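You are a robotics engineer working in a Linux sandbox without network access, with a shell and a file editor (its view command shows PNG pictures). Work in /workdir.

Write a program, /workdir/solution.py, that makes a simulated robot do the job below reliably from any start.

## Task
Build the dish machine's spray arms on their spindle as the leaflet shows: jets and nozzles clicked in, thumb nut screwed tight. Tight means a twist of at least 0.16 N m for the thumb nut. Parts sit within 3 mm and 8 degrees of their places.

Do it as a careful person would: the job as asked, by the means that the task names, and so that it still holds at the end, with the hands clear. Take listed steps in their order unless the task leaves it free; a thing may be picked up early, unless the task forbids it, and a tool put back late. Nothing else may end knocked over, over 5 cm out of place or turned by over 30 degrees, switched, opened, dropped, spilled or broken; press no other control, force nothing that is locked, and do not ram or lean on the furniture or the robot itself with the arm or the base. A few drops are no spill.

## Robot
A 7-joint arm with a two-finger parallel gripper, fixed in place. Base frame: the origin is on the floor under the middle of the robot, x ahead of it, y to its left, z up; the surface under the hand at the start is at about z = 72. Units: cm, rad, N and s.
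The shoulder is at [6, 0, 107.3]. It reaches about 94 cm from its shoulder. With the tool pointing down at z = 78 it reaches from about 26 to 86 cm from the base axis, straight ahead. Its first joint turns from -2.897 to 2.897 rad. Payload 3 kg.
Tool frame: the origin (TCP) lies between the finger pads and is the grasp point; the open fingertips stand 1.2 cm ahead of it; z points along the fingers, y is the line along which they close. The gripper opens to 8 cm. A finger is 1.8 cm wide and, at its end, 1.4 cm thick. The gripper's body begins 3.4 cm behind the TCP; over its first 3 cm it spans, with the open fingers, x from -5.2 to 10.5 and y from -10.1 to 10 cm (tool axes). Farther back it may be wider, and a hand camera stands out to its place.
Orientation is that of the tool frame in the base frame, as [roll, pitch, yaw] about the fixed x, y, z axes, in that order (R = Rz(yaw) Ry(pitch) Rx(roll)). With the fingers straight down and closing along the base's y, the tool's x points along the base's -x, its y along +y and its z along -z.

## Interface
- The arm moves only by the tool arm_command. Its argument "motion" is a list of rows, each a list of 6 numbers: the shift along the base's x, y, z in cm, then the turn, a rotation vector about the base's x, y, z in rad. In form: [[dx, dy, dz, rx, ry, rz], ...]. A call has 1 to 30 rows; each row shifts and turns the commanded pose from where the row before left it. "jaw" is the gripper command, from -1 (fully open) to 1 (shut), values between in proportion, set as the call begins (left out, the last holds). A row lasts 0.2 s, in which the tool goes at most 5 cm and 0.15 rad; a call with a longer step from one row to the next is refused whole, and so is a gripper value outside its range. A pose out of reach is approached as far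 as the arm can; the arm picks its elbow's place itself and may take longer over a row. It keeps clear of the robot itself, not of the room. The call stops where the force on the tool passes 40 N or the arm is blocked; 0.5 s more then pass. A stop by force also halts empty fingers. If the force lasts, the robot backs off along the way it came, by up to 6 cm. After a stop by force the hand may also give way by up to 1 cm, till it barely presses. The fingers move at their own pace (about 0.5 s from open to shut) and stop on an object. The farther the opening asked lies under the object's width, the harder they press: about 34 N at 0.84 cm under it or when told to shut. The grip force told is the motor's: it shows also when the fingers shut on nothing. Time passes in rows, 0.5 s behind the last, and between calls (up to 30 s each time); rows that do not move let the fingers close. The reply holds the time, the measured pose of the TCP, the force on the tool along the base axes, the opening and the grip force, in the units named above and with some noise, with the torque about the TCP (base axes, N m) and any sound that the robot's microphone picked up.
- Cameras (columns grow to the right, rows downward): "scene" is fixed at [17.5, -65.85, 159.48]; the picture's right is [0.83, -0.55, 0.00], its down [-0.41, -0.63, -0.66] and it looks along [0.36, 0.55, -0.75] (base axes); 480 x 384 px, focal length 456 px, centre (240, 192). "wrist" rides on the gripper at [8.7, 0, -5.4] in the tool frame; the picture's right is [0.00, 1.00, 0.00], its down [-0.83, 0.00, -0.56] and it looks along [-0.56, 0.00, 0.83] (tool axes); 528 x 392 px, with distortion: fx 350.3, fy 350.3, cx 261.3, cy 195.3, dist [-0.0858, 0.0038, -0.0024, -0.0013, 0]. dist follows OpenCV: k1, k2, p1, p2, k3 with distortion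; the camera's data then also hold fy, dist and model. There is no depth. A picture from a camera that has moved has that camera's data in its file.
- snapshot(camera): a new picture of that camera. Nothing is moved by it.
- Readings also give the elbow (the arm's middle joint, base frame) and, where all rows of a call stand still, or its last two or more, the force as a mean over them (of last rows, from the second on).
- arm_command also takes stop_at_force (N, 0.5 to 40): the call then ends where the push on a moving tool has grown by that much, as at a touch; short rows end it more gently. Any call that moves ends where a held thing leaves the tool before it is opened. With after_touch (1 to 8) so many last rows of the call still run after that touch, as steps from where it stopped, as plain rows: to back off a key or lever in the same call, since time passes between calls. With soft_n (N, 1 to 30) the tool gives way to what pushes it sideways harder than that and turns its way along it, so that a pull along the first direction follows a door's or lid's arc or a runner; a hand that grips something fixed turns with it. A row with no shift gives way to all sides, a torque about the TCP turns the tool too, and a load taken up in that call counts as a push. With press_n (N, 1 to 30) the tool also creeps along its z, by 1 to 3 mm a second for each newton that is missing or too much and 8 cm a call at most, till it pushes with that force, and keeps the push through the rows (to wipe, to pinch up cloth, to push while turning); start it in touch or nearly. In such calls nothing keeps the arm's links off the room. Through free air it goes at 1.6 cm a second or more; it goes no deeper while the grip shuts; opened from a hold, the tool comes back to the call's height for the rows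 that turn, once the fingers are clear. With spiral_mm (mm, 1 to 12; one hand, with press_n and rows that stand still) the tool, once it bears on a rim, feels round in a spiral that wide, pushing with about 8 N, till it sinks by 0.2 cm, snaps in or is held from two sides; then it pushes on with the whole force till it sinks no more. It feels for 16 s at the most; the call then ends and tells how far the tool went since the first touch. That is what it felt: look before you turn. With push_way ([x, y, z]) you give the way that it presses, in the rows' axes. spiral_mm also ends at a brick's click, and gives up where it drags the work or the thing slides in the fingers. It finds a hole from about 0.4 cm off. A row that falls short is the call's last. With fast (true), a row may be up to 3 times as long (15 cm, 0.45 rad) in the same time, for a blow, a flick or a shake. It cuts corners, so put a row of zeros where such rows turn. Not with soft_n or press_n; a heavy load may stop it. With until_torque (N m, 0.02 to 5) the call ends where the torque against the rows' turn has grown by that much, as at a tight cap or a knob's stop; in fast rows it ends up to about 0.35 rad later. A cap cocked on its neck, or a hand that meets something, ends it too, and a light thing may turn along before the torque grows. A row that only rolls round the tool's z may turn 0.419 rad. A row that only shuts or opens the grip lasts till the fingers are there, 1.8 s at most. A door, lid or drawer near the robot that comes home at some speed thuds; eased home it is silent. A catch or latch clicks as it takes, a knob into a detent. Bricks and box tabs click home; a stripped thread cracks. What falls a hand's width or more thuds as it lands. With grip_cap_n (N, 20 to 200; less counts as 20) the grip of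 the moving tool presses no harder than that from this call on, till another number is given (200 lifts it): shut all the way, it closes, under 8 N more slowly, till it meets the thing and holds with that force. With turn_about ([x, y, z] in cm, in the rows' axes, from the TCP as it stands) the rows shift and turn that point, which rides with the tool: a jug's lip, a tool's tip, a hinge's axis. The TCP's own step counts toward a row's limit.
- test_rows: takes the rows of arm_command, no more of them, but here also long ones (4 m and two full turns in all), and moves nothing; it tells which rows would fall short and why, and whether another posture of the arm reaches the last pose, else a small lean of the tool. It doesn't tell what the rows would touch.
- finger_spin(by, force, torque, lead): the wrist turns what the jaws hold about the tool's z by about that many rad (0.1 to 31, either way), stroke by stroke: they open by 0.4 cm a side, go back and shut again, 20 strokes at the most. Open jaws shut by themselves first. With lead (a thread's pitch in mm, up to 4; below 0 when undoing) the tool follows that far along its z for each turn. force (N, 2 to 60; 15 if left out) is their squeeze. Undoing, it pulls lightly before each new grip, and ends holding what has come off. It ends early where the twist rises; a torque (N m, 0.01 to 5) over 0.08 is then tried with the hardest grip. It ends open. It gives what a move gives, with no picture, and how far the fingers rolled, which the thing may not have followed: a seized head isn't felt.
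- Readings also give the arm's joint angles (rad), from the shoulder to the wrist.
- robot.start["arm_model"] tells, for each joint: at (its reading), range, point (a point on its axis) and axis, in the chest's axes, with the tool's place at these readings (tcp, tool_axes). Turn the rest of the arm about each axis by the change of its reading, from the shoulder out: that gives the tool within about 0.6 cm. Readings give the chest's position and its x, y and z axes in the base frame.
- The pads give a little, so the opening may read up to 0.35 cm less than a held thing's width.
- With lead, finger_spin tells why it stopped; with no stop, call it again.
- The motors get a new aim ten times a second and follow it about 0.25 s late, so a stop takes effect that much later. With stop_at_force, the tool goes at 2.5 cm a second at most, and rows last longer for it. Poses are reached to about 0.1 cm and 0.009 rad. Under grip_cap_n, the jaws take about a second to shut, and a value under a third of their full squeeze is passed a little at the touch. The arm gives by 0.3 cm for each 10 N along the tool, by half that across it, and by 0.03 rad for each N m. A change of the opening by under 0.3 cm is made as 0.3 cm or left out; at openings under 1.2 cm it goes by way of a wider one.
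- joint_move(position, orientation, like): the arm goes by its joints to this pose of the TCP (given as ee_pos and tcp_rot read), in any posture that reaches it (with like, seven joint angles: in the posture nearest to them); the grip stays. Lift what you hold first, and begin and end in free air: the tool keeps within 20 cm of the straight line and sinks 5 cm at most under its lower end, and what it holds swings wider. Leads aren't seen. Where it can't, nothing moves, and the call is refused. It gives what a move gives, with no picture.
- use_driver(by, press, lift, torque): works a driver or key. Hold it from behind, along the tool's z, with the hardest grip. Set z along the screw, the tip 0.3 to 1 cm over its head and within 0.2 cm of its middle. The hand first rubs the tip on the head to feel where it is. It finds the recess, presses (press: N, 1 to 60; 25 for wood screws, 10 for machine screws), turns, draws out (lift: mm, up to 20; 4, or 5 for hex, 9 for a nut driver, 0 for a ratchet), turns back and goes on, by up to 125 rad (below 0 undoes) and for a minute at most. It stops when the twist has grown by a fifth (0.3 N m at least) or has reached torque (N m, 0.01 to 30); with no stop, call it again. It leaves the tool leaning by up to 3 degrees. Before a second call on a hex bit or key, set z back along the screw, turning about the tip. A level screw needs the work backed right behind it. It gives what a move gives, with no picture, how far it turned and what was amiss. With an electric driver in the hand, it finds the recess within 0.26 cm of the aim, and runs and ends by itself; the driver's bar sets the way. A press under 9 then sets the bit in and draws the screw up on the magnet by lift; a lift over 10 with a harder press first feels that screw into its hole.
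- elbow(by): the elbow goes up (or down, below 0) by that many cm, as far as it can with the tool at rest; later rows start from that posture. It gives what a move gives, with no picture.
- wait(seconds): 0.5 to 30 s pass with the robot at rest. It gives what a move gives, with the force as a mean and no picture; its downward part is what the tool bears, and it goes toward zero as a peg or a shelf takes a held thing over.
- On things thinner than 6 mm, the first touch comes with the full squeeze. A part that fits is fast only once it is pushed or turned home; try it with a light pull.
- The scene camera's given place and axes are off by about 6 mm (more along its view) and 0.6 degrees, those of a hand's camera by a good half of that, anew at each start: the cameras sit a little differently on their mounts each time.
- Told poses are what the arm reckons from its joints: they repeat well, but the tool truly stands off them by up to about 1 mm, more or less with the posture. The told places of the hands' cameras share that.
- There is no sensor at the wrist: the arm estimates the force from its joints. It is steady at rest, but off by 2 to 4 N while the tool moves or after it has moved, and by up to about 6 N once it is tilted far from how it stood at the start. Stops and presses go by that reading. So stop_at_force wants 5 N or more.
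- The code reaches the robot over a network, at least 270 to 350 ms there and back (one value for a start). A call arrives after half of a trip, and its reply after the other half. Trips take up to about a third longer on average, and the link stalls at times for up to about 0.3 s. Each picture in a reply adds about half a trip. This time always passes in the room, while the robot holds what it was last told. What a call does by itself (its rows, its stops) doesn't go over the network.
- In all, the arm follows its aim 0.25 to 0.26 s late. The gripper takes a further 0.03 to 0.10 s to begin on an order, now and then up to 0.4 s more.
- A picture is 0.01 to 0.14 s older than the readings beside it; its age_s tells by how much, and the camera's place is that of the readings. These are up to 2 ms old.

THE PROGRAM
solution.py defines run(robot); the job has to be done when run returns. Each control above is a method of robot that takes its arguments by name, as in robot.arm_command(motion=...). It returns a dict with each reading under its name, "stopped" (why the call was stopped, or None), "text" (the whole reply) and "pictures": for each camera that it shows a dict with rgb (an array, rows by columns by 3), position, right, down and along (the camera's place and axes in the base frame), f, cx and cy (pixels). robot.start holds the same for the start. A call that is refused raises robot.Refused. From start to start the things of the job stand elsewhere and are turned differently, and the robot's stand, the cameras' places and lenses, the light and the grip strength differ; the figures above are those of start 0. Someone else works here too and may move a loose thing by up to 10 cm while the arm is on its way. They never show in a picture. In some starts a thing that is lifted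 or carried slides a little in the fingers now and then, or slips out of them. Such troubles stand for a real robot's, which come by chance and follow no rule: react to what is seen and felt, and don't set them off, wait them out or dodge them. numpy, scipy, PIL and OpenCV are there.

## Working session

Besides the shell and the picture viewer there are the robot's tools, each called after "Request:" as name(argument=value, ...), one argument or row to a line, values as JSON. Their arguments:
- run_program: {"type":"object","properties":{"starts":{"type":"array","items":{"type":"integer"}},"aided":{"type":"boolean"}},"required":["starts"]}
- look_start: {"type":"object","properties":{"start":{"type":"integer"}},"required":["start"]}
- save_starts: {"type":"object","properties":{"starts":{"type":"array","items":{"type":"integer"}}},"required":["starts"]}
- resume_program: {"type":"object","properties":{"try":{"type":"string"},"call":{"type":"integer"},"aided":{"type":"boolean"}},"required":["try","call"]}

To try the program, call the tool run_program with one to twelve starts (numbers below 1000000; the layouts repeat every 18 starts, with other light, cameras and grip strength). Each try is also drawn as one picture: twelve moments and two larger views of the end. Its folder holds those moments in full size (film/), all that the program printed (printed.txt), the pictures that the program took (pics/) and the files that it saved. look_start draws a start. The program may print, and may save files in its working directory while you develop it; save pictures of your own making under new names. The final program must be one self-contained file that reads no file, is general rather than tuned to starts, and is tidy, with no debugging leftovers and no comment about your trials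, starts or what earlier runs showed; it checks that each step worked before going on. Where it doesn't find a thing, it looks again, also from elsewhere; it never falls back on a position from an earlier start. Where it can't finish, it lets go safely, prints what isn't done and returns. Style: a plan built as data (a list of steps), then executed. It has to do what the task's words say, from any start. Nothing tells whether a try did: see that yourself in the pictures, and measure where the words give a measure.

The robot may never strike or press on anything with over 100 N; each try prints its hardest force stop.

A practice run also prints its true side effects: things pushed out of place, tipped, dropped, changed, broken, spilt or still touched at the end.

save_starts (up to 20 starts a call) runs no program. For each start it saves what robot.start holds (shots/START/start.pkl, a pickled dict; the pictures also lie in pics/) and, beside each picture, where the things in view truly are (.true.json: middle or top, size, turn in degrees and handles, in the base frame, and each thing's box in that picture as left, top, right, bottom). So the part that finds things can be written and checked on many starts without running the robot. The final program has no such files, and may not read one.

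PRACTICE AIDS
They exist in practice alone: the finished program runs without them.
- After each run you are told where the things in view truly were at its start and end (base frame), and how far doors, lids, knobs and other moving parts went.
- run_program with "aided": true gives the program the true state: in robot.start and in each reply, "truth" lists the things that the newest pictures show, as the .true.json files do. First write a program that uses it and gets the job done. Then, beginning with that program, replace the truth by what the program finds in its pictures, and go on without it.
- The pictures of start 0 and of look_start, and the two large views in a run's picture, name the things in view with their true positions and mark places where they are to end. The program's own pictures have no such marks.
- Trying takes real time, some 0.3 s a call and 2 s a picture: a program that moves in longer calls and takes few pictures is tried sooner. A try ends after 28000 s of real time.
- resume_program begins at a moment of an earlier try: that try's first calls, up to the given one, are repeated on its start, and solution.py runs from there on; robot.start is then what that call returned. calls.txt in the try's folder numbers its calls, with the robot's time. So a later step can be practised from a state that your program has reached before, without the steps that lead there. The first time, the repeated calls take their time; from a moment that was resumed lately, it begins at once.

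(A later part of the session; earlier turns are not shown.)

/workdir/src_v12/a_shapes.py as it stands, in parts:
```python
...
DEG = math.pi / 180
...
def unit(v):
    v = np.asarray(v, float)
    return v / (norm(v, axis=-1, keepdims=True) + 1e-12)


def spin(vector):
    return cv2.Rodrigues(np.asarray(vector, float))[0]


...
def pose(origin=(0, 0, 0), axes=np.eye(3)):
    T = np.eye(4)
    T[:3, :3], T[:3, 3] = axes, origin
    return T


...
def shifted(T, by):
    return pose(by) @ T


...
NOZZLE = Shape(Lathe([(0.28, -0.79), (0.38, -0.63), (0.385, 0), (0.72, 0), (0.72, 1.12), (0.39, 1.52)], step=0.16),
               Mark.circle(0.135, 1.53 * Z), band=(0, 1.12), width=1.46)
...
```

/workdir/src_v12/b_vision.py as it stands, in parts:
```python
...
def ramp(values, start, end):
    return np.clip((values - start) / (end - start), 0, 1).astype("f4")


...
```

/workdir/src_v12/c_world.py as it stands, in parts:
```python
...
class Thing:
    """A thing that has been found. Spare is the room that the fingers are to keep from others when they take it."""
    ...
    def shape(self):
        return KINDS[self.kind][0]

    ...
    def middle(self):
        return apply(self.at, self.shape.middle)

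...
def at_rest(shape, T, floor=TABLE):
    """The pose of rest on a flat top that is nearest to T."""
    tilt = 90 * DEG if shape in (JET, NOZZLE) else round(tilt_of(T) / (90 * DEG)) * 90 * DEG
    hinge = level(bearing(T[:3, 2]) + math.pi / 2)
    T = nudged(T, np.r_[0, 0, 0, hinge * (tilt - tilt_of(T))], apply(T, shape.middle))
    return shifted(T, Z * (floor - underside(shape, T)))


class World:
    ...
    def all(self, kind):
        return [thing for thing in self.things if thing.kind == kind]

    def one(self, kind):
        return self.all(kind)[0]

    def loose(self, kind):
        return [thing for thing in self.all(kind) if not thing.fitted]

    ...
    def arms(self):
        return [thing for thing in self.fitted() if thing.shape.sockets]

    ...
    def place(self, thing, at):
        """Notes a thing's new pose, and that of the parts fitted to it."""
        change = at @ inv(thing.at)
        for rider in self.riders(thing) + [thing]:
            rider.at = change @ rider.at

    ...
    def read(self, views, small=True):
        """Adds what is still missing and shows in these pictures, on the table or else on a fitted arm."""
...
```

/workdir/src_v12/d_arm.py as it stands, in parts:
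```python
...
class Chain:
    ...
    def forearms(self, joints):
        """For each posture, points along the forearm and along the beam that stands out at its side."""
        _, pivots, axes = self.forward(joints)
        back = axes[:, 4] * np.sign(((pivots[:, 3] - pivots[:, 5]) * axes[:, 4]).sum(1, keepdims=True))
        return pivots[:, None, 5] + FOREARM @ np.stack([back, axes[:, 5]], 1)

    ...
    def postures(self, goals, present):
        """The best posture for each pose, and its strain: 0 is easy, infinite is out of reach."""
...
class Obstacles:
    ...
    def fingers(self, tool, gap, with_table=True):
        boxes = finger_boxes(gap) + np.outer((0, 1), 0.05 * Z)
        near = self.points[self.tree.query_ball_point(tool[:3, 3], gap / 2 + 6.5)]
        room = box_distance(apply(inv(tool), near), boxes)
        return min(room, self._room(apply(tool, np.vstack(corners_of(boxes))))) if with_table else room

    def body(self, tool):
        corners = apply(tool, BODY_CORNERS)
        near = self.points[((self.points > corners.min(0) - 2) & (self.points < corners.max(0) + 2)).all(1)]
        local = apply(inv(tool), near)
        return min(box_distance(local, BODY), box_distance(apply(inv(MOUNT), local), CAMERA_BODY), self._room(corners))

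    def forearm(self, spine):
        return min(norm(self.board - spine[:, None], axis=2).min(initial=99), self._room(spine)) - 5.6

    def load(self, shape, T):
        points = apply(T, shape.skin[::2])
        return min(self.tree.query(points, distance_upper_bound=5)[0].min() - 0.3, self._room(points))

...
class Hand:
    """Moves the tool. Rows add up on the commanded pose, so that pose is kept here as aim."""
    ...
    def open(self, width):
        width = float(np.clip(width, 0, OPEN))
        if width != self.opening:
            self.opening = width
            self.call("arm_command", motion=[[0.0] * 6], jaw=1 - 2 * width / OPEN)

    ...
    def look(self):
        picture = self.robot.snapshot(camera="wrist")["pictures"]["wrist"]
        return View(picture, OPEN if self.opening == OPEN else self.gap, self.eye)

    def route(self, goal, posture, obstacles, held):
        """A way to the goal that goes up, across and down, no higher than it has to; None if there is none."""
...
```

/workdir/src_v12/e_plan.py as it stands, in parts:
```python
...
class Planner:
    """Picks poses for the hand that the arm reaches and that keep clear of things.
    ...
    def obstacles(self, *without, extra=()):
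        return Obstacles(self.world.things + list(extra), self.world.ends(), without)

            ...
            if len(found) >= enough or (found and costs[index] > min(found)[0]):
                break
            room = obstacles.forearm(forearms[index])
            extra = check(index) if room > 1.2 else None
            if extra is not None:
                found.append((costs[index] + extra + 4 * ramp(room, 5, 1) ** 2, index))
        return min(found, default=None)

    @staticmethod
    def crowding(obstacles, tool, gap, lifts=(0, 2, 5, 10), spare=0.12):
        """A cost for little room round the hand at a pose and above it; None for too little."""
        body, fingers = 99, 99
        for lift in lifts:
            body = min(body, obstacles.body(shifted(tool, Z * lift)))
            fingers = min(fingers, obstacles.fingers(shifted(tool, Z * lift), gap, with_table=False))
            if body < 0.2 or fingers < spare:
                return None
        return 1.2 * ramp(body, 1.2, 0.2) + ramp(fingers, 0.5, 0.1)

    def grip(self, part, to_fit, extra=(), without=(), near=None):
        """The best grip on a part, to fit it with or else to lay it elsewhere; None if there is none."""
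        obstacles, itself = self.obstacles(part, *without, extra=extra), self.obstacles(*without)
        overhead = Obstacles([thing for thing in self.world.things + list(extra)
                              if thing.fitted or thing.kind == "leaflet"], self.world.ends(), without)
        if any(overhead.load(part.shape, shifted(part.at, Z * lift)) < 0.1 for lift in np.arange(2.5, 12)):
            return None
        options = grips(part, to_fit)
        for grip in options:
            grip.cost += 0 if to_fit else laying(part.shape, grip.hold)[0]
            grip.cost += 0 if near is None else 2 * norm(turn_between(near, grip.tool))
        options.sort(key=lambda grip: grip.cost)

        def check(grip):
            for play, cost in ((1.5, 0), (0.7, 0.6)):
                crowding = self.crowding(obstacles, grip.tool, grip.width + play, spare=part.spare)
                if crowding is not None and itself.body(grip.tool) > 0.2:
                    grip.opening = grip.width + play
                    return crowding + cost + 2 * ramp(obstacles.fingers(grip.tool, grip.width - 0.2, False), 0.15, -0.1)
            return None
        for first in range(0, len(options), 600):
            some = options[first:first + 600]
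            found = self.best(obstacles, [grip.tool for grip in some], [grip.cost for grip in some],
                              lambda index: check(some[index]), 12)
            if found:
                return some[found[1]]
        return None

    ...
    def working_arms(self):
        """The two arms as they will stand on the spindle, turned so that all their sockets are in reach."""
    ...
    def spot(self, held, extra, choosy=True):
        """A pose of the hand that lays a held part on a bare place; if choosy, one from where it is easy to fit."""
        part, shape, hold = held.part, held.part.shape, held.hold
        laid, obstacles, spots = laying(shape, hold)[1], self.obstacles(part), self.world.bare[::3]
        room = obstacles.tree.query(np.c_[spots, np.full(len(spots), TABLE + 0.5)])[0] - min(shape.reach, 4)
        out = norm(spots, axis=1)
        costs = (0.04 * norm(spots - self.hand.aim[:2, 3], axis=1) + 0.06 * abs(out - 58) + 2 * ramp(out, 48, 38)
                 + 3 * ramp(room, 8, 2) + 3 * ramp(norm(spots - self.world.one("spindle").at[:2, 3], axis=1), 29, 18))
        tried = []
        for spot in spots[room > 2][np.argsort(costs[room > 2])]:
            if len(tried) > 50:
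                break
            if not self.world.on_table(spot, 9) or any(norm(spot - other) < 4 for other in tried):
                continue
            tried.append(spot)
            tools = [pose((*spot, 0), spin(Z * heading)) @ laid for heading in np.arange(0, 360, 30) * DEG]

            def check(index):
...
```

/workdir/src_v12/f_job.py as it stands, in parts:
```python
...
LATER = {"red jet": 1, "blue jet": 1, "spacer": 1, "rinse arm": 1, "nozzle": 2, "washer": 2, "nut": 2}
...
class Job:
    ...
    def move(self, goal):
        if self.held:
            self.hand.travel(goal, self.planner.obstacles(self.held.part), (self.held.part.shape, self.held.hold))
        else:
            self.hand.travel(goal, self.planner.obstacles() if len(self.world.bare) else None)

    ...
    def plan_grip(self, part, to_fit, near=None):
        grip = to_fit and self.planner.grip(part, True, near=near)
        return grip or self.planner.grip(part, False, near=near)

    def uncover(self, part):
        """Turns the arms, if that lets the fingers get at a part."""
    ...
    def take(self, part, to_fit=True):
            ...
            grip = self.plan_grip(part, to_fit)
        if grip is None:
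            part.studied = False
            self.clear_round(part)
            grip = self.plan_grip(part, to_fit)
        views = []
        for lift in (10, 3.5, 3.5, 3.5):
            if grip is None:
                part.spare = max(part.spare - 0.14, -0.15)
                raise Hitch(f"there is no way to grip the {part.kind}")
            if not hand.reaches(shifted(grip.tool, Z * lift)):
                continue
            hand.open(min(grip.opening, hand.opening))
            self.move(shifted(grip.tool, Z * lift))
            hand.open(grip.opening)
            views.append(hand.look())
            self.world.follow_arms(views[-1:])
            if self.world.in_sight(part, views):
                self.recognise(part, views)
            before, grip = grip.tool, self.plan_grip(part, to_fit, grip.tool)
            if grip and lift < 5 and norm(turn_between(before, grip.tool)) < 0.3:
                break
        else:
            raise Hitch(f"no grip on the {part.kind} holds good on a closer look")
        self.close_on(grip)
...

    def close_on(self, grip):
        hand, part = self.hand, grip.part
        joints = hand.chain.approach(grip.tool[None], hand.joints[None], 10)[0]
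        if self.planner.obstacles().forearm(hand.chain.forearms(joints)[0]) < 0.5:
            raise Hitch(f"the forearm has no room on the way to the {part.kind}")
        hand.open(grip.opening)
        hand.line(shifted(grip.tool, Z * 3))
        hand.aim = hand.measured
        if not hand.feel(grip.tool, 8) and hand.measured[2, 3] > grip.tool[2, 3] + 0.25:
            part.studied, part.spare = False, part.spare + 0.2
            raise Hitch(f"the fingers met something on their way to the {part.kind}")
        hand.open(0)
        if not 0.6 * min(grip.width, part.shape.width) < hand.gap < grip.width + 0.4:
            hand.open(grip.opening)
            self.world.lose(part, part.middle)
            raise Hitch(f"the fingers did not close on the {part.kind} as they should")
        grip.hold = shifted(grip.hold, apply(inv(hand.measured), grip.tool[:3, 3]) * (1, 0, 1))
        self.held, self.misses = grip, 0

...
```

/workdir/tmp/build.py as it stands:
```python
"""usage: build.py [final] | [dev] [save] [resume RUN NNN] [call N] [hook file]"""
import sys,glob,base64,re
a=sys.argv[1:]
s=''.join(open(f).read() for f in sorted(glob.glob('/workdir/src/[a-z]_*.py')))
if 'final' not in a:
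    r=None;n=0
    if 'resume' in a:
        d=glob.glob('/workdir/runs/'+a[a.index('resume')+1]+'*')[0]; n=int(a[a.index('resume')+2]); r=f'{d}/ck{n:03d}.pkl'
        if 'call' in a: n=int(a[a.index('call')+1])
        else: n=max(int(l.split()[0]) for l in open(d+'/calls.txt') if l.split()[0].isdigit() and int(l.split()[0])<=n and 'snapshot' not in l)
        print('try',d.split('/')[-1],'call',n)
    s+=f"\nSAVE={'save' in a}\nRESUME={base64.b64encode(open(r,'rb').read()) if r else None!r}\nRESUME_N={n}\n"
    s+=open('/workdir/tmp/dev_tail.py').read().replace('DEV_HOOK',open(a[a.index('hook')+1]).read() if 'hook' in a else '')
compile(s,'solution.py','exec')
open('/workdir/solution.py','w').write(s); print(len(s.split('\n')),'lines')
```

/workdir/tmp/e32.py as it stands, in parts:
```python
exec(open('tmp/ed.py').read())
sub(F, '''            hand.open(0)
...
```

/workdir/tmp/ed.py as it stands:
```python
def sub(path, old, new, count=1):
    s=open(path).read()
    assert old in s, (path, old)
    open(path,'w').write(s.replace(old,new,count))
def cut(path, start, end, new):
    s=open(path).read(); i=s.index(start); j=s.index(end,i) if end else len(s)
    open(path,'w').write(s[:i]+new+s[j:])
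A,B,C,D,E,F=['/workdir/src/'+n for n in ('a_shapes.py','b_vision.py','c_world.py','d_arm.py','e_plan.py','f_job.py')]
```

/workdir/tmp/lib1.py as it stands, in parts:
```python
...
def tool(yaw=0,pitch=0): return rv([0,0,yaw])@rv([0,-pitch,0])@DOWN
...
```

View /workdir/runs/075_start481/film.png

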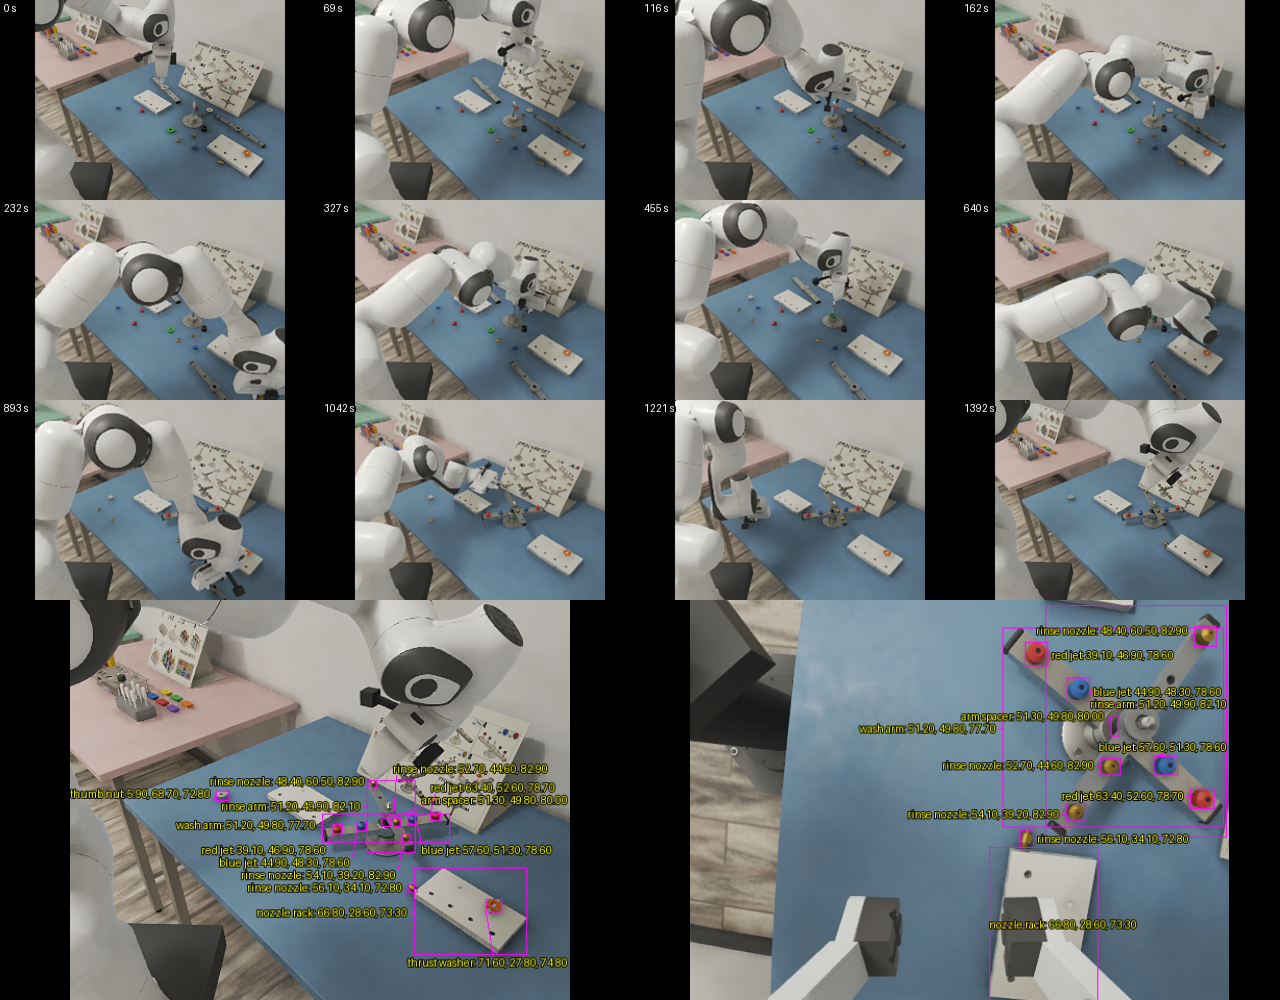

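View /workdir/runs/075_start478/film.png

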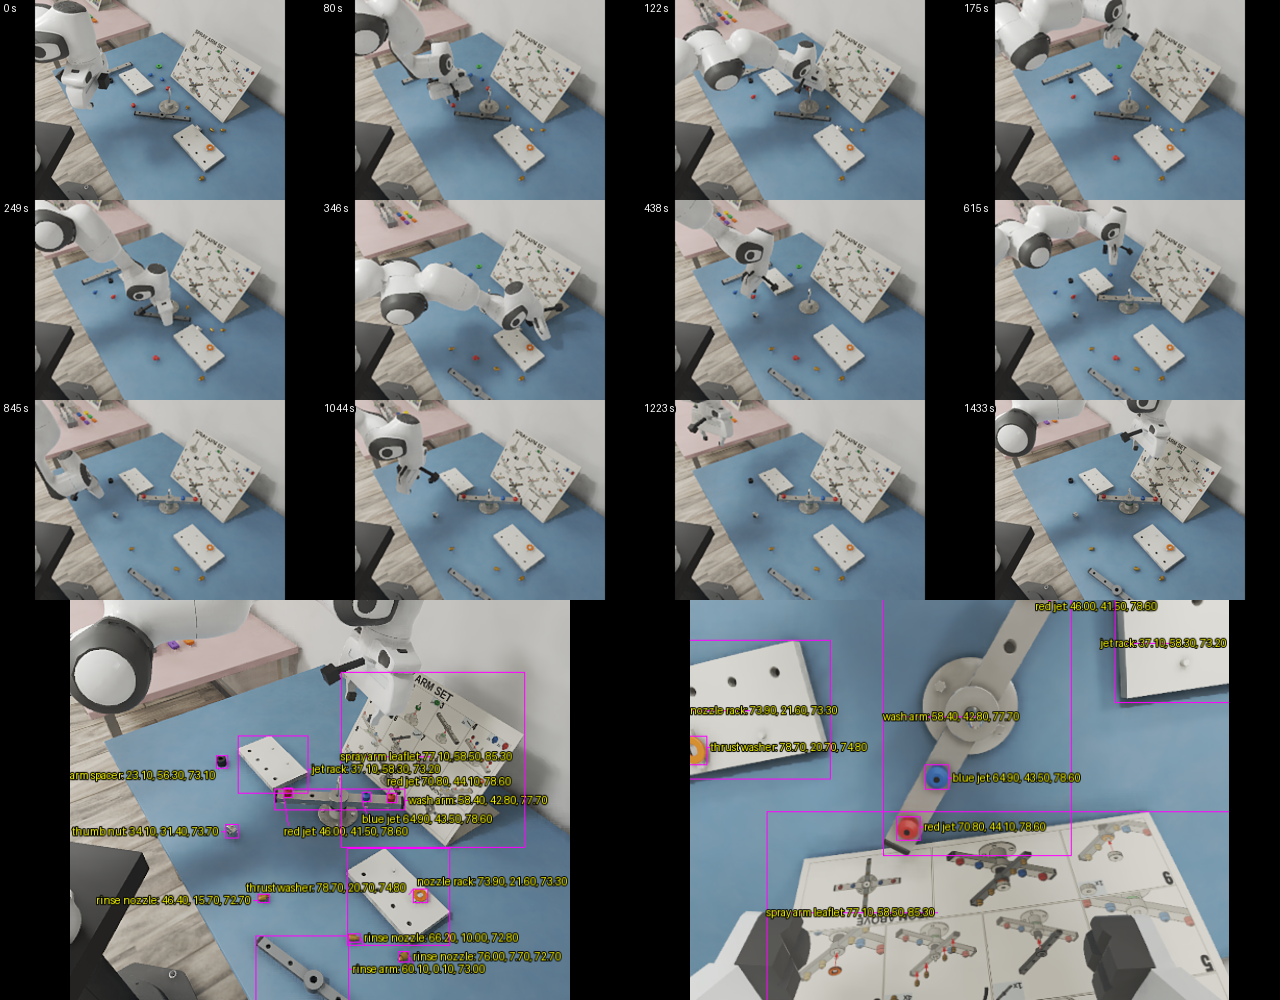

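```bash
cd /workdir; ls shots | tr '\n' ' '; ls runs/*/ck*.pkl | sed 's/.*_start//; s/\/.*//' | sort -un | tr '\n' ' '; echo; sed -n 1,150p src/c_world.py | grep -n "class Thing" -A40; grep -n "def ends" -A14 src/c_world.py; grep -n "def lose" -A10 src/c_world.py; ls runs/075_start481/pics | tail -24 | grep json; python - <<'E'
import json,glob,numpy as np
for f in sorted(glob.glob('/workdir/runs/075_start481/pics/*wrist.json'))[-12:]:
    j=json.load(open(f)); r,d,a,p=[np.array(j[k]) for k in('right','down','along','position')]
    z=-0.56*d+0.83*a; x=-0.83*d-0.56*a
    print(f[-14:],np.round(p-8.7*x+5.4*z,1),'z',np.round(z,2),'y',np.round(r,2))
E
```

```text
0 1 10 1000 11 12 13 14 15 16 17 18 19 2 3 36 4 5 54321 6 7 8 9 3 21 26 32 182 183 187 188 193 194 198 199 200 201 202 203 204 205 206 207 208 209 210 211 212 213 214 215 300 301 302 303 304 305 306 307 308 309 310 311 312 313 314 315 316 317 402 403 408 441 445 447 448 454 461 
10:class Thing:
11-    """A thing that has been found. Spare is the room that the fingers are to keep from others when they take it."""
12-    kind: str
13-    at: np.ndarray
14-    score: float = 0.0
15-    fitted: bool = False
16-    host: "Thing" = None
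17-    rest: float = TABLE
18-    studied: bool = False
19-    spare: float = 0.12
20-
21-    @property
22-    def shape(self):
23-        return KINDS[self.kind][0]
24-
25-    @property
26-    def colour(self):
27-        return KINDS[self.kind][1]
28-
29-    @property
30-    def middle(self):
31-        return apply(self.at, self.shape.middle)
32-
33-    @property
34-    def small(self):
35-        return self.shape.reach < 3
36-
37-    @property
38-    def heading(self):
39-        return bearing(self.at[:3, 0])
40-
41-
42-class Canvas:
43-    """Pictures laid together as a map seen from above, at a height that may vary over the map."""
44-
45-    CELL = 0.25
46-
47-    def __init__(self, views, height):
48-        self.views = views
49-        spread = np.array([(x, y, 1) for x in (-0.8, 0.8) for y in (-0.6, 0.6)])
50-        rays = [(view.camera[:3, 3], spread @ view.camera[:3, :3].T) for view in views]
260:    def ends(self):
261-        """Planes (normal, offset) that fence off all beyond the ends of the table as far as it has been seen."""
262-        _, (width, depth), degrees = cv2.minAreaRect(self.rim)
263-        normals = np.array([level((degrees + 90 * (depth > width) + end + doubt) * DEG)
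264-                            for end in (0, 180) for doubt in (-6, -3, 0, 3, 6)])
265-        return np.c_[normals, 1 - (self.rim[:, 0] @ normals[:, :2].T).max(0)]
266-
267-    def in_sight(self, thing, views):
268-        """Whether any of the pictures has a free view of a loose thing's place."""
269-        return not thing.small or bool(nearest_views(self.unhidden(thing, views), thing.middle))
270-
271-    def unhidden(self, thing, views):
272-        """The pictures with the fitted things blanked out that may hide a loose thing."""
273-        return [view.without(self.over(underside(thing.shape, thing.at) - 0.7)) for view in views]
274-
144:    def lose(self, thing, near):
145-        self.things.remove(thing)
146-        self.refuted.append(thing.middle)
147-        self.last_seen = np.r_[near[:2], TABLE]
148-
149-    def arms(self):
150-        return [thing for thing in self.fitted() if thing.shape.sockets]
151-
152-    def riders(self, arm):
153-        return [thing for thing in self.things if thing.host is arm]
154-
634_wrist.json
636_wrist.json
638_wrist.json
641_wrist.json
643_wrist.json
649_wrist.json
654_wrist.json
659_wrist.json
664_wrist.json
669_wrist.json
675_wrist.json
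680_wrist.json
634_wrist.json [39.3 49.9 95.8] z [-0.01 -0.   -1.  ] y [-0.54 -0.84  0.  ]
636_wrist.json [28.2 50.4 95.8] z [-0.  0. -1.] y [-0.46  0.89  0.  ]
638_wrist.json [55.7 33.8 85. ] z [ 0.  0. -1.] y [-0.88  0.48  0.  ]
641_wrist.json [56.  34.4 85. ] z [-0. -0. -1.] y [ 0.88 -0.48  0.  ]
643_wrist.json [56.2 33.8 85.1] z [-0.01  0.   -1.  ] y [-0.48 -0.88  0.  ]
649_wrist.json [55.9 34.3 83.6] z [-0.39  0.31 -0.87] y [ 0.62  0.79 -0.  ]
654_wrist.json [56.  34.3 83.3] z [-0.34  0.25 -0.91] y [ 0.61  0.79 -0.  ]
659_wrist.json [56.  34.2 83.4] z [-0.33  0.26 -0.91] y [0.61 0.79 0.  ]
664_wrist.json [56.  34.3 83.4] z [-0.33  0.26 -0.91] y [ 0.62  0.79 -0.  ]
669_wrist.json [56.  34.3 83.4] z [-0.33  0.26 -0.91] y [ 0.62  0.79 -0.  ]
675_wrist.json [56.  34.3 83.5] z [-0.33  0.26 -0.91] y [ 0.62  0.79 -0.  ]
680_wrist.json [56.1 34.2 83.3] z [-0.33  0.26 -0.91] y [0.61 0.79 0.  ]
```

```bash
cd /workdir; export OMP_NUM_THREADS=1 OPENBLAS_NUM_THREADS=1; cat > tmp/rep481.py <<'E'
import sys,glob,pickle,types
src=''.join(open(f).read() for f in sorted(glob.glob('/workdir/src/[a-z]_*.py')))
exec(src)
np.set_printoptions(suppress=True,precision=2,linewidth=200)
def _revive(o,memo):
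    if id(o) in memo: return memo[id(o)]
    if isinstance(o,dict) and '__cls' in o:
        x=memo[id(o)]=object.__new__(globals()[o['__cls']]); x.__dict__.update({k:_revive(v,memo) for k,v in o.items() if k!='__cls'}); return x
    if isinstance(o,dict): return {k:_revive(v,memo) for k,v in o.items()}
    if isinstance(o,list): return [_revive(v,memo) for v in o]
    if isinstance(o,tuple): return tuple(_revive(v,memo) for v in o)
    return o
f=sorted(glob.glob('/workdir/runs/*_start301/ck*.pkl')+glob.glob('/workdir/runs/*_start445/ck*.pkl'))[-1]; print(f)
i,st,eye,aim,op=_revive(pickle.load(open(f,'rb')),{})
world=st['world']; start=pickle.load(open('/workdir/shots/13/start.pkl','rb'))
hand=Hand(types.SimpleNamespace(start=start)); pl=Planner(hand,world)
world.things=[t for t in world.things if t.kind in('spindle','leaflet','rack')]
ax=world.one('spindle').at[:3,3]; print(ax)
wa=Thing('wash arm',pose(ax+Z*4.5,spin(Z*-167*DEG)),fitted=True); ra=Thing('rinse arm',pose(ax+Z*9.1,spin(Z*-75*DEG)),fitted=True)
world.things+=[wa,ra]+[Thing('red jet',wa.at@pose((r,0,wa.shape.seat)),fitted=True,host=wa) for r in(12.5,-12.5,6.5,-6.5)]+[Thing('nozzle',ra.at@pose((r,0,ra.shape.seat)),fitted=True,host=ra) for r in(11,-11,5.5)]
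world.things+=[Thing('washer',pose((71.6,27.8,74.7)))]
base=list(world.things)
def setpose(T):
    j=hand.chain.postures([T],hand.joints)[0][0]
    hand.reply=dict(hand.reply,**{'joint angles':j.tolist(),'ee_pos':T[:3,3].tolist(),'tcp_rot':Rotation.from_matrix(T[:3,:3]).as_euler('xyz').tolist()}); hand.aim=T
def scenes():
  for yaw in(-38,142):
    for dx,dy in((0,0),(-.1,.1),(.1,-.1)):
        n=Thing('nozzle',at_rest(NOZZLE,pose((56.1,34.1,73),spin(Z*yaw*DEG)@spin(np.array([0,1,0])*90*DEG))))
        n.at=shifted(n.at,np.r_[np.array([56.1+dx,34.1+dy])-n.middle[:2],0]); world.things=base+[n]
        yield yaw,n
if __name__=='__main__':
  for yaw,n in scenes():
    for fit_ in(True,False):
        g=pl.grip(n,fit_)
        if g is None: print(yaw,fit_,None); continue
        hand.reply=dict(hand.reply,finger_gap=g.opening); setpose(shifted(g.tool,10*Z)); ob=pl.obstacles(); goal=shifted(g.tool,3.5*Z)
        post=hand.chain.postures([goal],hand.joints)[0][0]
        print(yaw,fit_,g.tool[:3,3],g.tool[:3,2],g.tool[:3,1],'cost %.1f'%g.cost,'route',hand.route(goal,post,ob,None) is not None)
        print('   body',np.array([ob.body(shifted(g.tool,l*Z)) for l in np.arange(0,12,1)]),'\n   fing',np.array([ob.fingers(shifted(g.tool,l*Z),g.opening) for l in np.arange(0,12,1)]))
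E
time python tmp/rep481.py
```

```text
/workdir/runs/061_start445/ck768.pkl
[51.23 49.85 72.  ]
-38 True None
-38 False None
-38 True None
-38 False None
-38 True None
-38 False None
142 True None
142 False None
142 True None
142 False None
142 True None
142 False None
real	0m33.331s
user	0m33.156s
sys	0m0.112s
```

```bash
cd /workdir; export OMP_NUM_THREADS=1 OPENBLAS_NUM_THREADS=1; cat > tmp/rep481b.py <<'E'
exec(open('/workdir/tmp/rep481.py').read().split("if __name__")[0])
yaw,n=next(scenes()); print(n.middle,[t.middle for t in world.things if t.kind=='rack'],wa.rest,ra.at[:3,3])
z=unit(np.array([-.335,.26,-.906])); y=unit(np.array([.615,.79,0])); z=unit(z-y*(y@z))
for h in(73.3,73.45):
  T=pose((56.0,34.3,h),np.c_[np.cross(y,z),y,z]); ob=pl.obstacles(); o2=pl.obstacles(n)
  for gap in(NOZZLE.width+1.5,NOZZLE.width+.7):
    hand.reply=dict(hand.reply,finger_gap=gap); setpose(shifted(T,10*Z)); goal=shifted(T,3.5*Z); post=hand.chain.postures([goal],hand.joints)[0][0]
    print('route',hand.route(goal,post,ob,None) is not None,post,'forearm',ob.forearm(hand.chain.forearms(post[None])[0]))
    print('   body',np.array([o2.body(shifted(T,l*Z)) for l in np.arange(0,12,1)]),'\n   fing',np.array([o2.fingers(shifted(T,l*Z),gap,False) for l in np.arange(0,12,1)]))
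E
time python tmp/rep481b.py
```

```text
/workdir/runs/061_start445/ck768.pkl
[51.23 49.85 72.  ]
[56.1  34.1  72.71] [array([30.02, 65.43, 72.9 ]), array([66.75, 28.64, 72.88])] 72.0 [51.23 49.85 81.1 ]
route True [0.52 0.74 0.   1.8  0.54 0.86 0.77] forearm 11.399918229046316
   body [-0.48  0.23  0.55  1.16  1.26  1.27  1.47  2.16  3.04  3.94  4.92  5.64] 
   fing [0.15 0.51 0.93 1.42 2.22 1.86 1.42 0.99 0.56 0.38 0.4  1.15]
route True [0.52 0.74 0.   1.8  0.54 0.86 0.77] forearm 11.40001073243265
   body [-0.48  0.23  0.55  1.16  1.26  1.27  1.47  2.16  3.04  3.94  4.92  5.64] 
   fing [0.04 0.51 0.93 1.42 2.16 1.75 1.36 0.99 0.56 0.38 0.4  1.15]
route True [0.52 0.73 0.   1.8  0.54 0.86 0.77] forearm 11.548626694337552
   body [-0.42  0.36  0.63  1.27  1.26  1.25  1.55  2.29  3.17  4.08  5.03 14.05] 
   fing [0.18 0.57 1.   1.53 2.22 1.78 1.36 0.92 0.5  0.42 0.46 1.29]
route True [0.52 0.73 0.   1.8  0.54 0.86 0.77] forearm 11.548626694337552
   body [-0.42  0.36  0.63  1.27  1.26  1.25  1.55  2.29  3.17  4.08  5.03 14.05] 
   fing [0.1  0.57 1.   1.53 2.1  1.69 1.3  0.92 0.5  0.42 0.46 1.29]
real	0m0.732s
user	0m0.674s
sys	0m0.044s
```

View /workdir/runs/075_start481/pics/675_wrist.png

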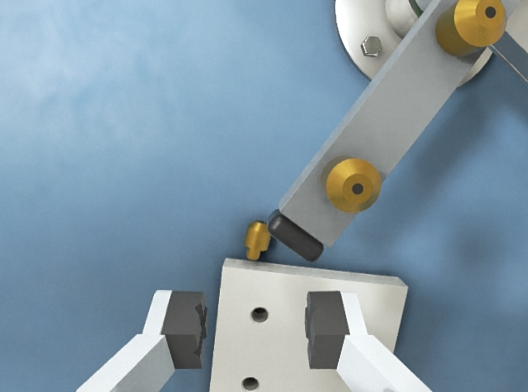

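```bash
cd /workdir; export OMP_NUM_THREADS=1 OPENBLAS_NUM_THREADS=1; python - <<'E'
exec(open('tmp/ed.py').read())
sub(C,'''    """A thing that has been found. Spare is the room that the fingers are to keep from others when they take it."""
''','''    """A thing that has been found.

    Spare is the room that the fingers are to keep from others when they take it.
    It is hemmed in once the hand has found no way down to it.
    """
''')
sub(C,'''    spare: float = 0.12
''','''    spare: float = 0.12
    hemmed_in: bool = False
''')
sub(E,'''                if crowding is not None and itself.body(grip.tool) > 0.2:
                    grip.opening = grip.width + play
''','''                if crowding is not None and itself.body(grip.tool) > 0.2:
                    if part.hemmed_in and not self.free_above(obstacles, grip.tool, grip.width + play):
                        continue
                    grip.opening = grip.width + play
''')
sub(E,'''    def grip(self, part, to_fit, extra=(), without=(), near=None):
''','''    @staticmethod
    def free_above(obstacles, tool, gap):
        """Whether the hand has ample room all along its way down to a pose."""
        return all(obstacles.hand(shifted(tool, Z * lift), gap) > 0.8 for lift in np.arange(3.5, 18))

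    def grip(self, part, to_fit, extra=(), without=(), near=None):
''')
sub(F,'''                part.spare = max(part.spare - 0.14, -0.15)
''','''                part.spare, part.hemmed_in = max(part.spare - 0.14, -0.15), False
''')
sub(F,'''            hand.open(min(grip.opening, hand.opening))
            self.move(shifted(grip.tool, Z * lift))
            hand.open(grip.opening)
            views.append(hand.look())
''','''            self.hover(grip, lift)
            views.append(hand.look())
''')
sub(F,'''    def close_on(self, grip):
''','''    def hover(self, grip, lift):
        """Brings the hand over a grip, with the fingers ready for it."""
        self.hand.open(min(grip.opening, self.hand.opening))
        try:
            self.move(shifted(grip.tool, Z * lift))
        except Hitch:
            grip.part.hemmed_in = True
            raise
        self.hand.open(grip.opening)

    def close_on(self, grip):
''')
E
python tmp/build.py final; python tmp/undef.py | grep -v "unused local"
cat > tmp/rep481c.py <<'E'
exec(open('/workdir/tmp/rep481.py').read().split("if __name__")[0])
import time
job=object.__new__(Job); job.hand,job.world,job.planner=hand,world,pl
def sa(h,w):
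    print('  turn to',np.array(h)/DEG)
    for a,x in zip(world.arms(),h): world.place(a,pose(a.at[:3,3],spin(Z*x)))
job.set_arms=sa
wa.rest,ra.rest=wa.at[2,3],ra.at[2,3]
yaw,n=next(scenes()); n.at=shifted(n.at,np.array([-.25,.25,0])); n.spare=-0.02
for hem in(False,True):
    n.hemmed_in=hem; t=time.time(); g=job.plan_grip(n,True); print(hem,g and (g.tool[:3,2],g.cost),round(time.time()-t,1))
if g is None: t=time.time(); job.uncover(n); g=job.plan_grip(n,True); print('after',g and (g.tool[:3,2],g.cost),round(time.time()-t,1))
hand.reply=dict(hand.reply,finger_gap=g.opening); setpose(shifted(g.tool,16*Z)); goal=shifted(g.tool,3.5*Z)
print('route',hand.route(goal,hand.chain.postures([goal],hand.joints)[0][0],pl.obstacles(),None) is not None)
E
timeout 150 python tmp/rep481c.py
```

```text
2520 lines
undefined self top
undefined part top
unused globals {'run'}
unused methods []
long lines []
/workdir/runs/061_start445/ck768.pkl
[51.23 49.85 72.  ]
False None 5.4
True None 5.8
  turn to [-167.     16.59]
after (array([-0., -0., -1.]), np.float64(0.2000001072883606)) 7.1
route True
```

```bash
cd /workdir; awk '$2>800 && $2<900' runs/075_start478/calls.txt | tr '\n' ';' | cut -c1-1500; echo; python - <<'E'
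import json,glob,numpy as np
for f in sorted(glob.glob('/workdir/runs/075_start478/pics/*wrist.json')):
    n=int(f.split('/')[-1][:3])
    if not 395<n<470: continue
    j=json.load(open(f)); r,d,a,p=[np.array(j[k]) for k in('right','down','along','position')]
    z=-0.56*d+0.83*a; x=-0.83*d-0.56*a
    print(n,np.round(p-8.7*x+5.4*z,1),'z',np.round(z,2))
E
```

```text
346 800.4 s arm_command;347 800.7 s snapshot;348 802.7 s arm_command;349 803.9 s arm_command;350 805.1 s arm_command;351 806.4 s arm_command;352 807.6 s arm_command;353 808.8 s arm_command;354 810.0 s arm_command;355 811.2 s arm_command;356 812.5 s arm_command;357 813.7 s arm_command;358 814.9 s arm_command;359 816.9 s arm_command;360 818.3 s arm_command;361 820.9 s arm_command;362 822.4 s arm_command;363 824.0 s arm_command;364 824.3 s snapshot;365 832.3 s arm_command;366 835.1 s arm_command;367 836.2 s arm_command;368 836.5 s snapshot;369 839.2 s arm_command;370 839.5 s snapshot;371 841.8 s arm_command;372 844.8 s arm_command;373 846.0 s arm_command;374 848.0 s arm_command;375 849.6 s arm_command;376 853.1 s arm_command;377 854.5 s arm_command;378 854.9 s snapshot;379 860.5 s arm_command;380 860.8 s snapshot;381 863.4 s arm_command;382 863.7 s snapshot;383 866.9 s arm_command;384 867.2 s snapshot;385 871.3 s arm_command;386 871.7 s snapshot;387 879.0 s arm_command;388 882.4 s arm_command;389 882.7 s snapshot;390 887.0 s arm_command;391 887.3 s snapshot;392 890.3 s arm_command;393 890.7 s snapshot;394 893.7 s arm_command;395 894.0 s snapshot;396 896.9 s arm_command;397 897.2 s snapshot;

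409 [71.6 38.1 83. ] z [-0.12  0.96 -0.26]
413 [17.4 45.2 83.5] z [ 0.13  0.23 -0.97]
415 [17.7 45.2 77.2] z [ 0.14  0.23 -0.97]
424 [12.4 41.  95.9] z [ 0.01  0.01 -1.  ]
426 [23.5 42.8 95.9] z [-0.01  0.   -1.  ]
428 [37.7 41.3 95.9] z [-0.  0. -1.]
430 [23.7 61.7 95.9] z [-0. -0. -1.]
432 [ 2.9 51.6 95.9] z [ 0. -0. -1.]
435 [15.4 30.2 96.7] z [-0.17 -0.   -0.99]
437 [ 45.1  17.  103.9] z [-0.24 -0.09 -0.97]
440 [ 32.5  35.7 103.9] z [-0.17 -0.19 -0.97]
442 [ 13.   46.4 103.9] z [-0.07 -0.25 -0.97]
444 [ 21.7  64.7 103.9] z [-0.08 -0.24 -0.97]
446 [ 46.   50.4 103.9] z [-0.18 -0.19 -0.97]
448 [ 62.5  27.4 103.9] z [-0.24 -0.1  -0.97]
450 [ 41.1 -16.  103.9] z [-0.24  0.1  -0.97]
452 [ 35.    9.1 103.9] z [-0.25 -0.06 -0.97]
454 [ 23.   28.  103.9] z [-0.16 -0.19 -0.97]
456 [  2.8  44.2 103.9] z [-0.02 -0.26 -0.97]
459 [ 10.9  65.2 104. ] z [-0.04 -0.26 -0.97]
461 [ 52.4  55.1 104. ] z [-0.17 -0.19 -0.97]
463 [ 72.1  24.  103.9] z [-0.24 -0.08 -0.97]
466 [11.1 44.1 95.9] z [ 0.01  0.   -1.  ]
468 [21.5 40.1 95.9] z [-0.  0. -1.]
```

```bash
cd /workdir; export OMP_NUM_THREADS=1 OPENBLAS_NUM_THREADS=1; grep -n "def on_table" -B1 -A4 src/c_world.py; grep -n "def ramp" -A4 src/a_shapes.py; grep -n "on_table" src/*.py; cp -r src tmp/src_pre_edge; python - <<'E'
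exec(open('tmp/ed.py').read())
sub(E,'''        out = norm(spots, axis=1)
''','''        out, inside = norm(spots, axis=1), np.array([self.world.from_edge(spot) for spot in spots])
''')
sub(E,'''                 + 3 * ramp(room, 8, 2) + 3 * ramp(norm(spots - self.world.one("spindle").at[:2, 3], axis=1), 29, 18))
''','''                 + 3 * ramp(room, 8, 2) + 3 * ramp(norm(spots - self.world.one("spindle").at[:2, 3], axis=1), 29, 18)
                 + 2 * part.small * ramp(inside, 20, 9))
''')
E
```

```text
261-
262:    def on_table(self, point, margin):
263-        return cv2.pointPolygonTest(self.rim, (float(point[0]), float(point[1])), True) > margin
264-
265-    def ends(self):
266-        """Planes (normal, offset) that fence off all beyond the ends of the table as far as it has been seen."""
src/c_world.py:242:                 if seed[2] > storey and self.on_table(seed, 1.0)]
src/c_world.py:262:    def on_table(self, point, margin):
src/e_plan.py:245:            if min(rooms) < min(rooms[0], 1.0) - 0.15 or not self.world.on_table(end[:3, 3], 8):
src/e_plan.py:323:            if not self.world.on_table(spot, 9) or any(norm(spot - other) < 4 for other in tried):
src/e_plan.py:333:                        or not all(self.world.on_table(end, 4) for end in ends)):
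```

```bash
cd /workdir; export OMP_NUM_THREADS=1 OPENBLAS_NUM_THREADS=1; python - <<'E'
exec(open('tmp/ed.py').read())
sub(C,'''    def on_table(self, point, margin):
        return cv2.pointPolygonTest(self.rim, (float(point[0]), float(point[1])), True) > margin
''','''    def from_edge(self, point):
        return cv2.pointPolygonTest(self.rim, (float(point[0]), float(point[1])), True)

    def on_table(self, point, margin):
        return self.from_edge(point) > margin
''')
E
python tmp/build.py final; python tmp/undef.py | grep -v "unused local"
cat > tmp/spots.py <<'E'
import sys,time
txt=open('/workdir/tmp/rep481.py').read().split("f=sorted(glob")[0].replace('/workdir/src/',sys.argv[1]+'/')
exec(txt)
for n in (300,302,304,305,308,310,313,316):
    fs=sorted(glob.glob(f'/workdir/runs/*_start{n}/ck*.pkl'))
    if len(fs)<3: continue
    i,st,eye,aim,op=_revive(pickle.load(open(fs[2],'rb')),{})
    world=st['world']; hand=Hand(types.SimpleNamespace(start=pickle.load(open(f'/workdir/shots/{n%18}/start.pkl','rb')))); pl=Planner(hand,world)
    ghosts=st['ghosts'] or pl.working_arms(); out=[]; t=time.time()
    for kind in('blue jet','nozzle','nozzle'):
        p=min(world.loose(kind),key=lambda p:norm(p.middle-world.one('spindle').at[:3,3])); g=pl.grip(p,False)
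        if not g: continue
        hand.aim=shifted(g.tool,5*Z); T=pl.spot(g,ghosts[:LATER[kind]])
        if T is None: out.append(None); continue
        p.at=at_rest(p.shape,T@g.hold); out.append(f'r{norm(T[:2,3]):.0f}/e{cv2.pointPolygonTest(world.rim,(float(T[0,3]),float(T[1,3])),True):.0f}')
    print(n,out,round(time.time()-t),flush=True)
E
(timeout 100 python tmp/spots.py /workdir/tmp/src_pre_edge > tmp/s_old.txt 2>&1 &) ; timeout 100 python tmp/spots.py /workdir/src > tmp/s_new.txt 2>&1; sleep 2; echo old; cat tmp/s_old.txt; echo new; cat tmp/s_new.txt
```

```text
2524 lines
undefined self top
undefined part top
unused globals {'run'}
unused methods []
long lines []
old
300 ['r58/e10', 'r51/e10', 'r62/e19'] 4
302 ['r57/e12', 'r58/e11', 'r49/e12'] 3
304 ['r58/e13', 'r52/e19', 'r50/e11'] 5
305 ['r58/e20', 'r58/e21', 'r58/e14'] 3
308 ['r49/e19', 'r58/e15', 'r50/e14'] 3
310 ['r57/e10', 'r50/e18', 'r57/e15'] 13
313 ['r49/e19', 'r58/e13', 'r49/e11'] 3
316 ['r52/e18', 'r58/e17', 'r58/e11'] 3
new
300 ['r63/e18', 'r60/e20', 'r78/e16'] 5
302 ['r72/e18', 'r70/e18', 'r58/e13'] 3
304 ['r52/e19', 'r58/e20', 'r68/e19'] 5
305 ['r58/e20', 'r58/e21', 'r63/e19'] 3
308 ['r49/e20', 'r61/e17', 'r53/e16'] 3
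310 ['r46/e20', 'r50/e18', 'r65/e19'] 13
313 ['r50/e20', 'r68/e21', 'r53/e13'] 3
316 ['r54/e21', 'r61/e19', 'r66/e18'] 3
```

```bash
cd /workdir; cp solution.py final_076.py; rm -rf src_v13; cp -r src src_v13; diff final_075.py solution.py | grep -c '^[<>]'; python -c "import solution; print(callable(solution.run))"; rm -rf __pycache__
```

```text
40
True
```

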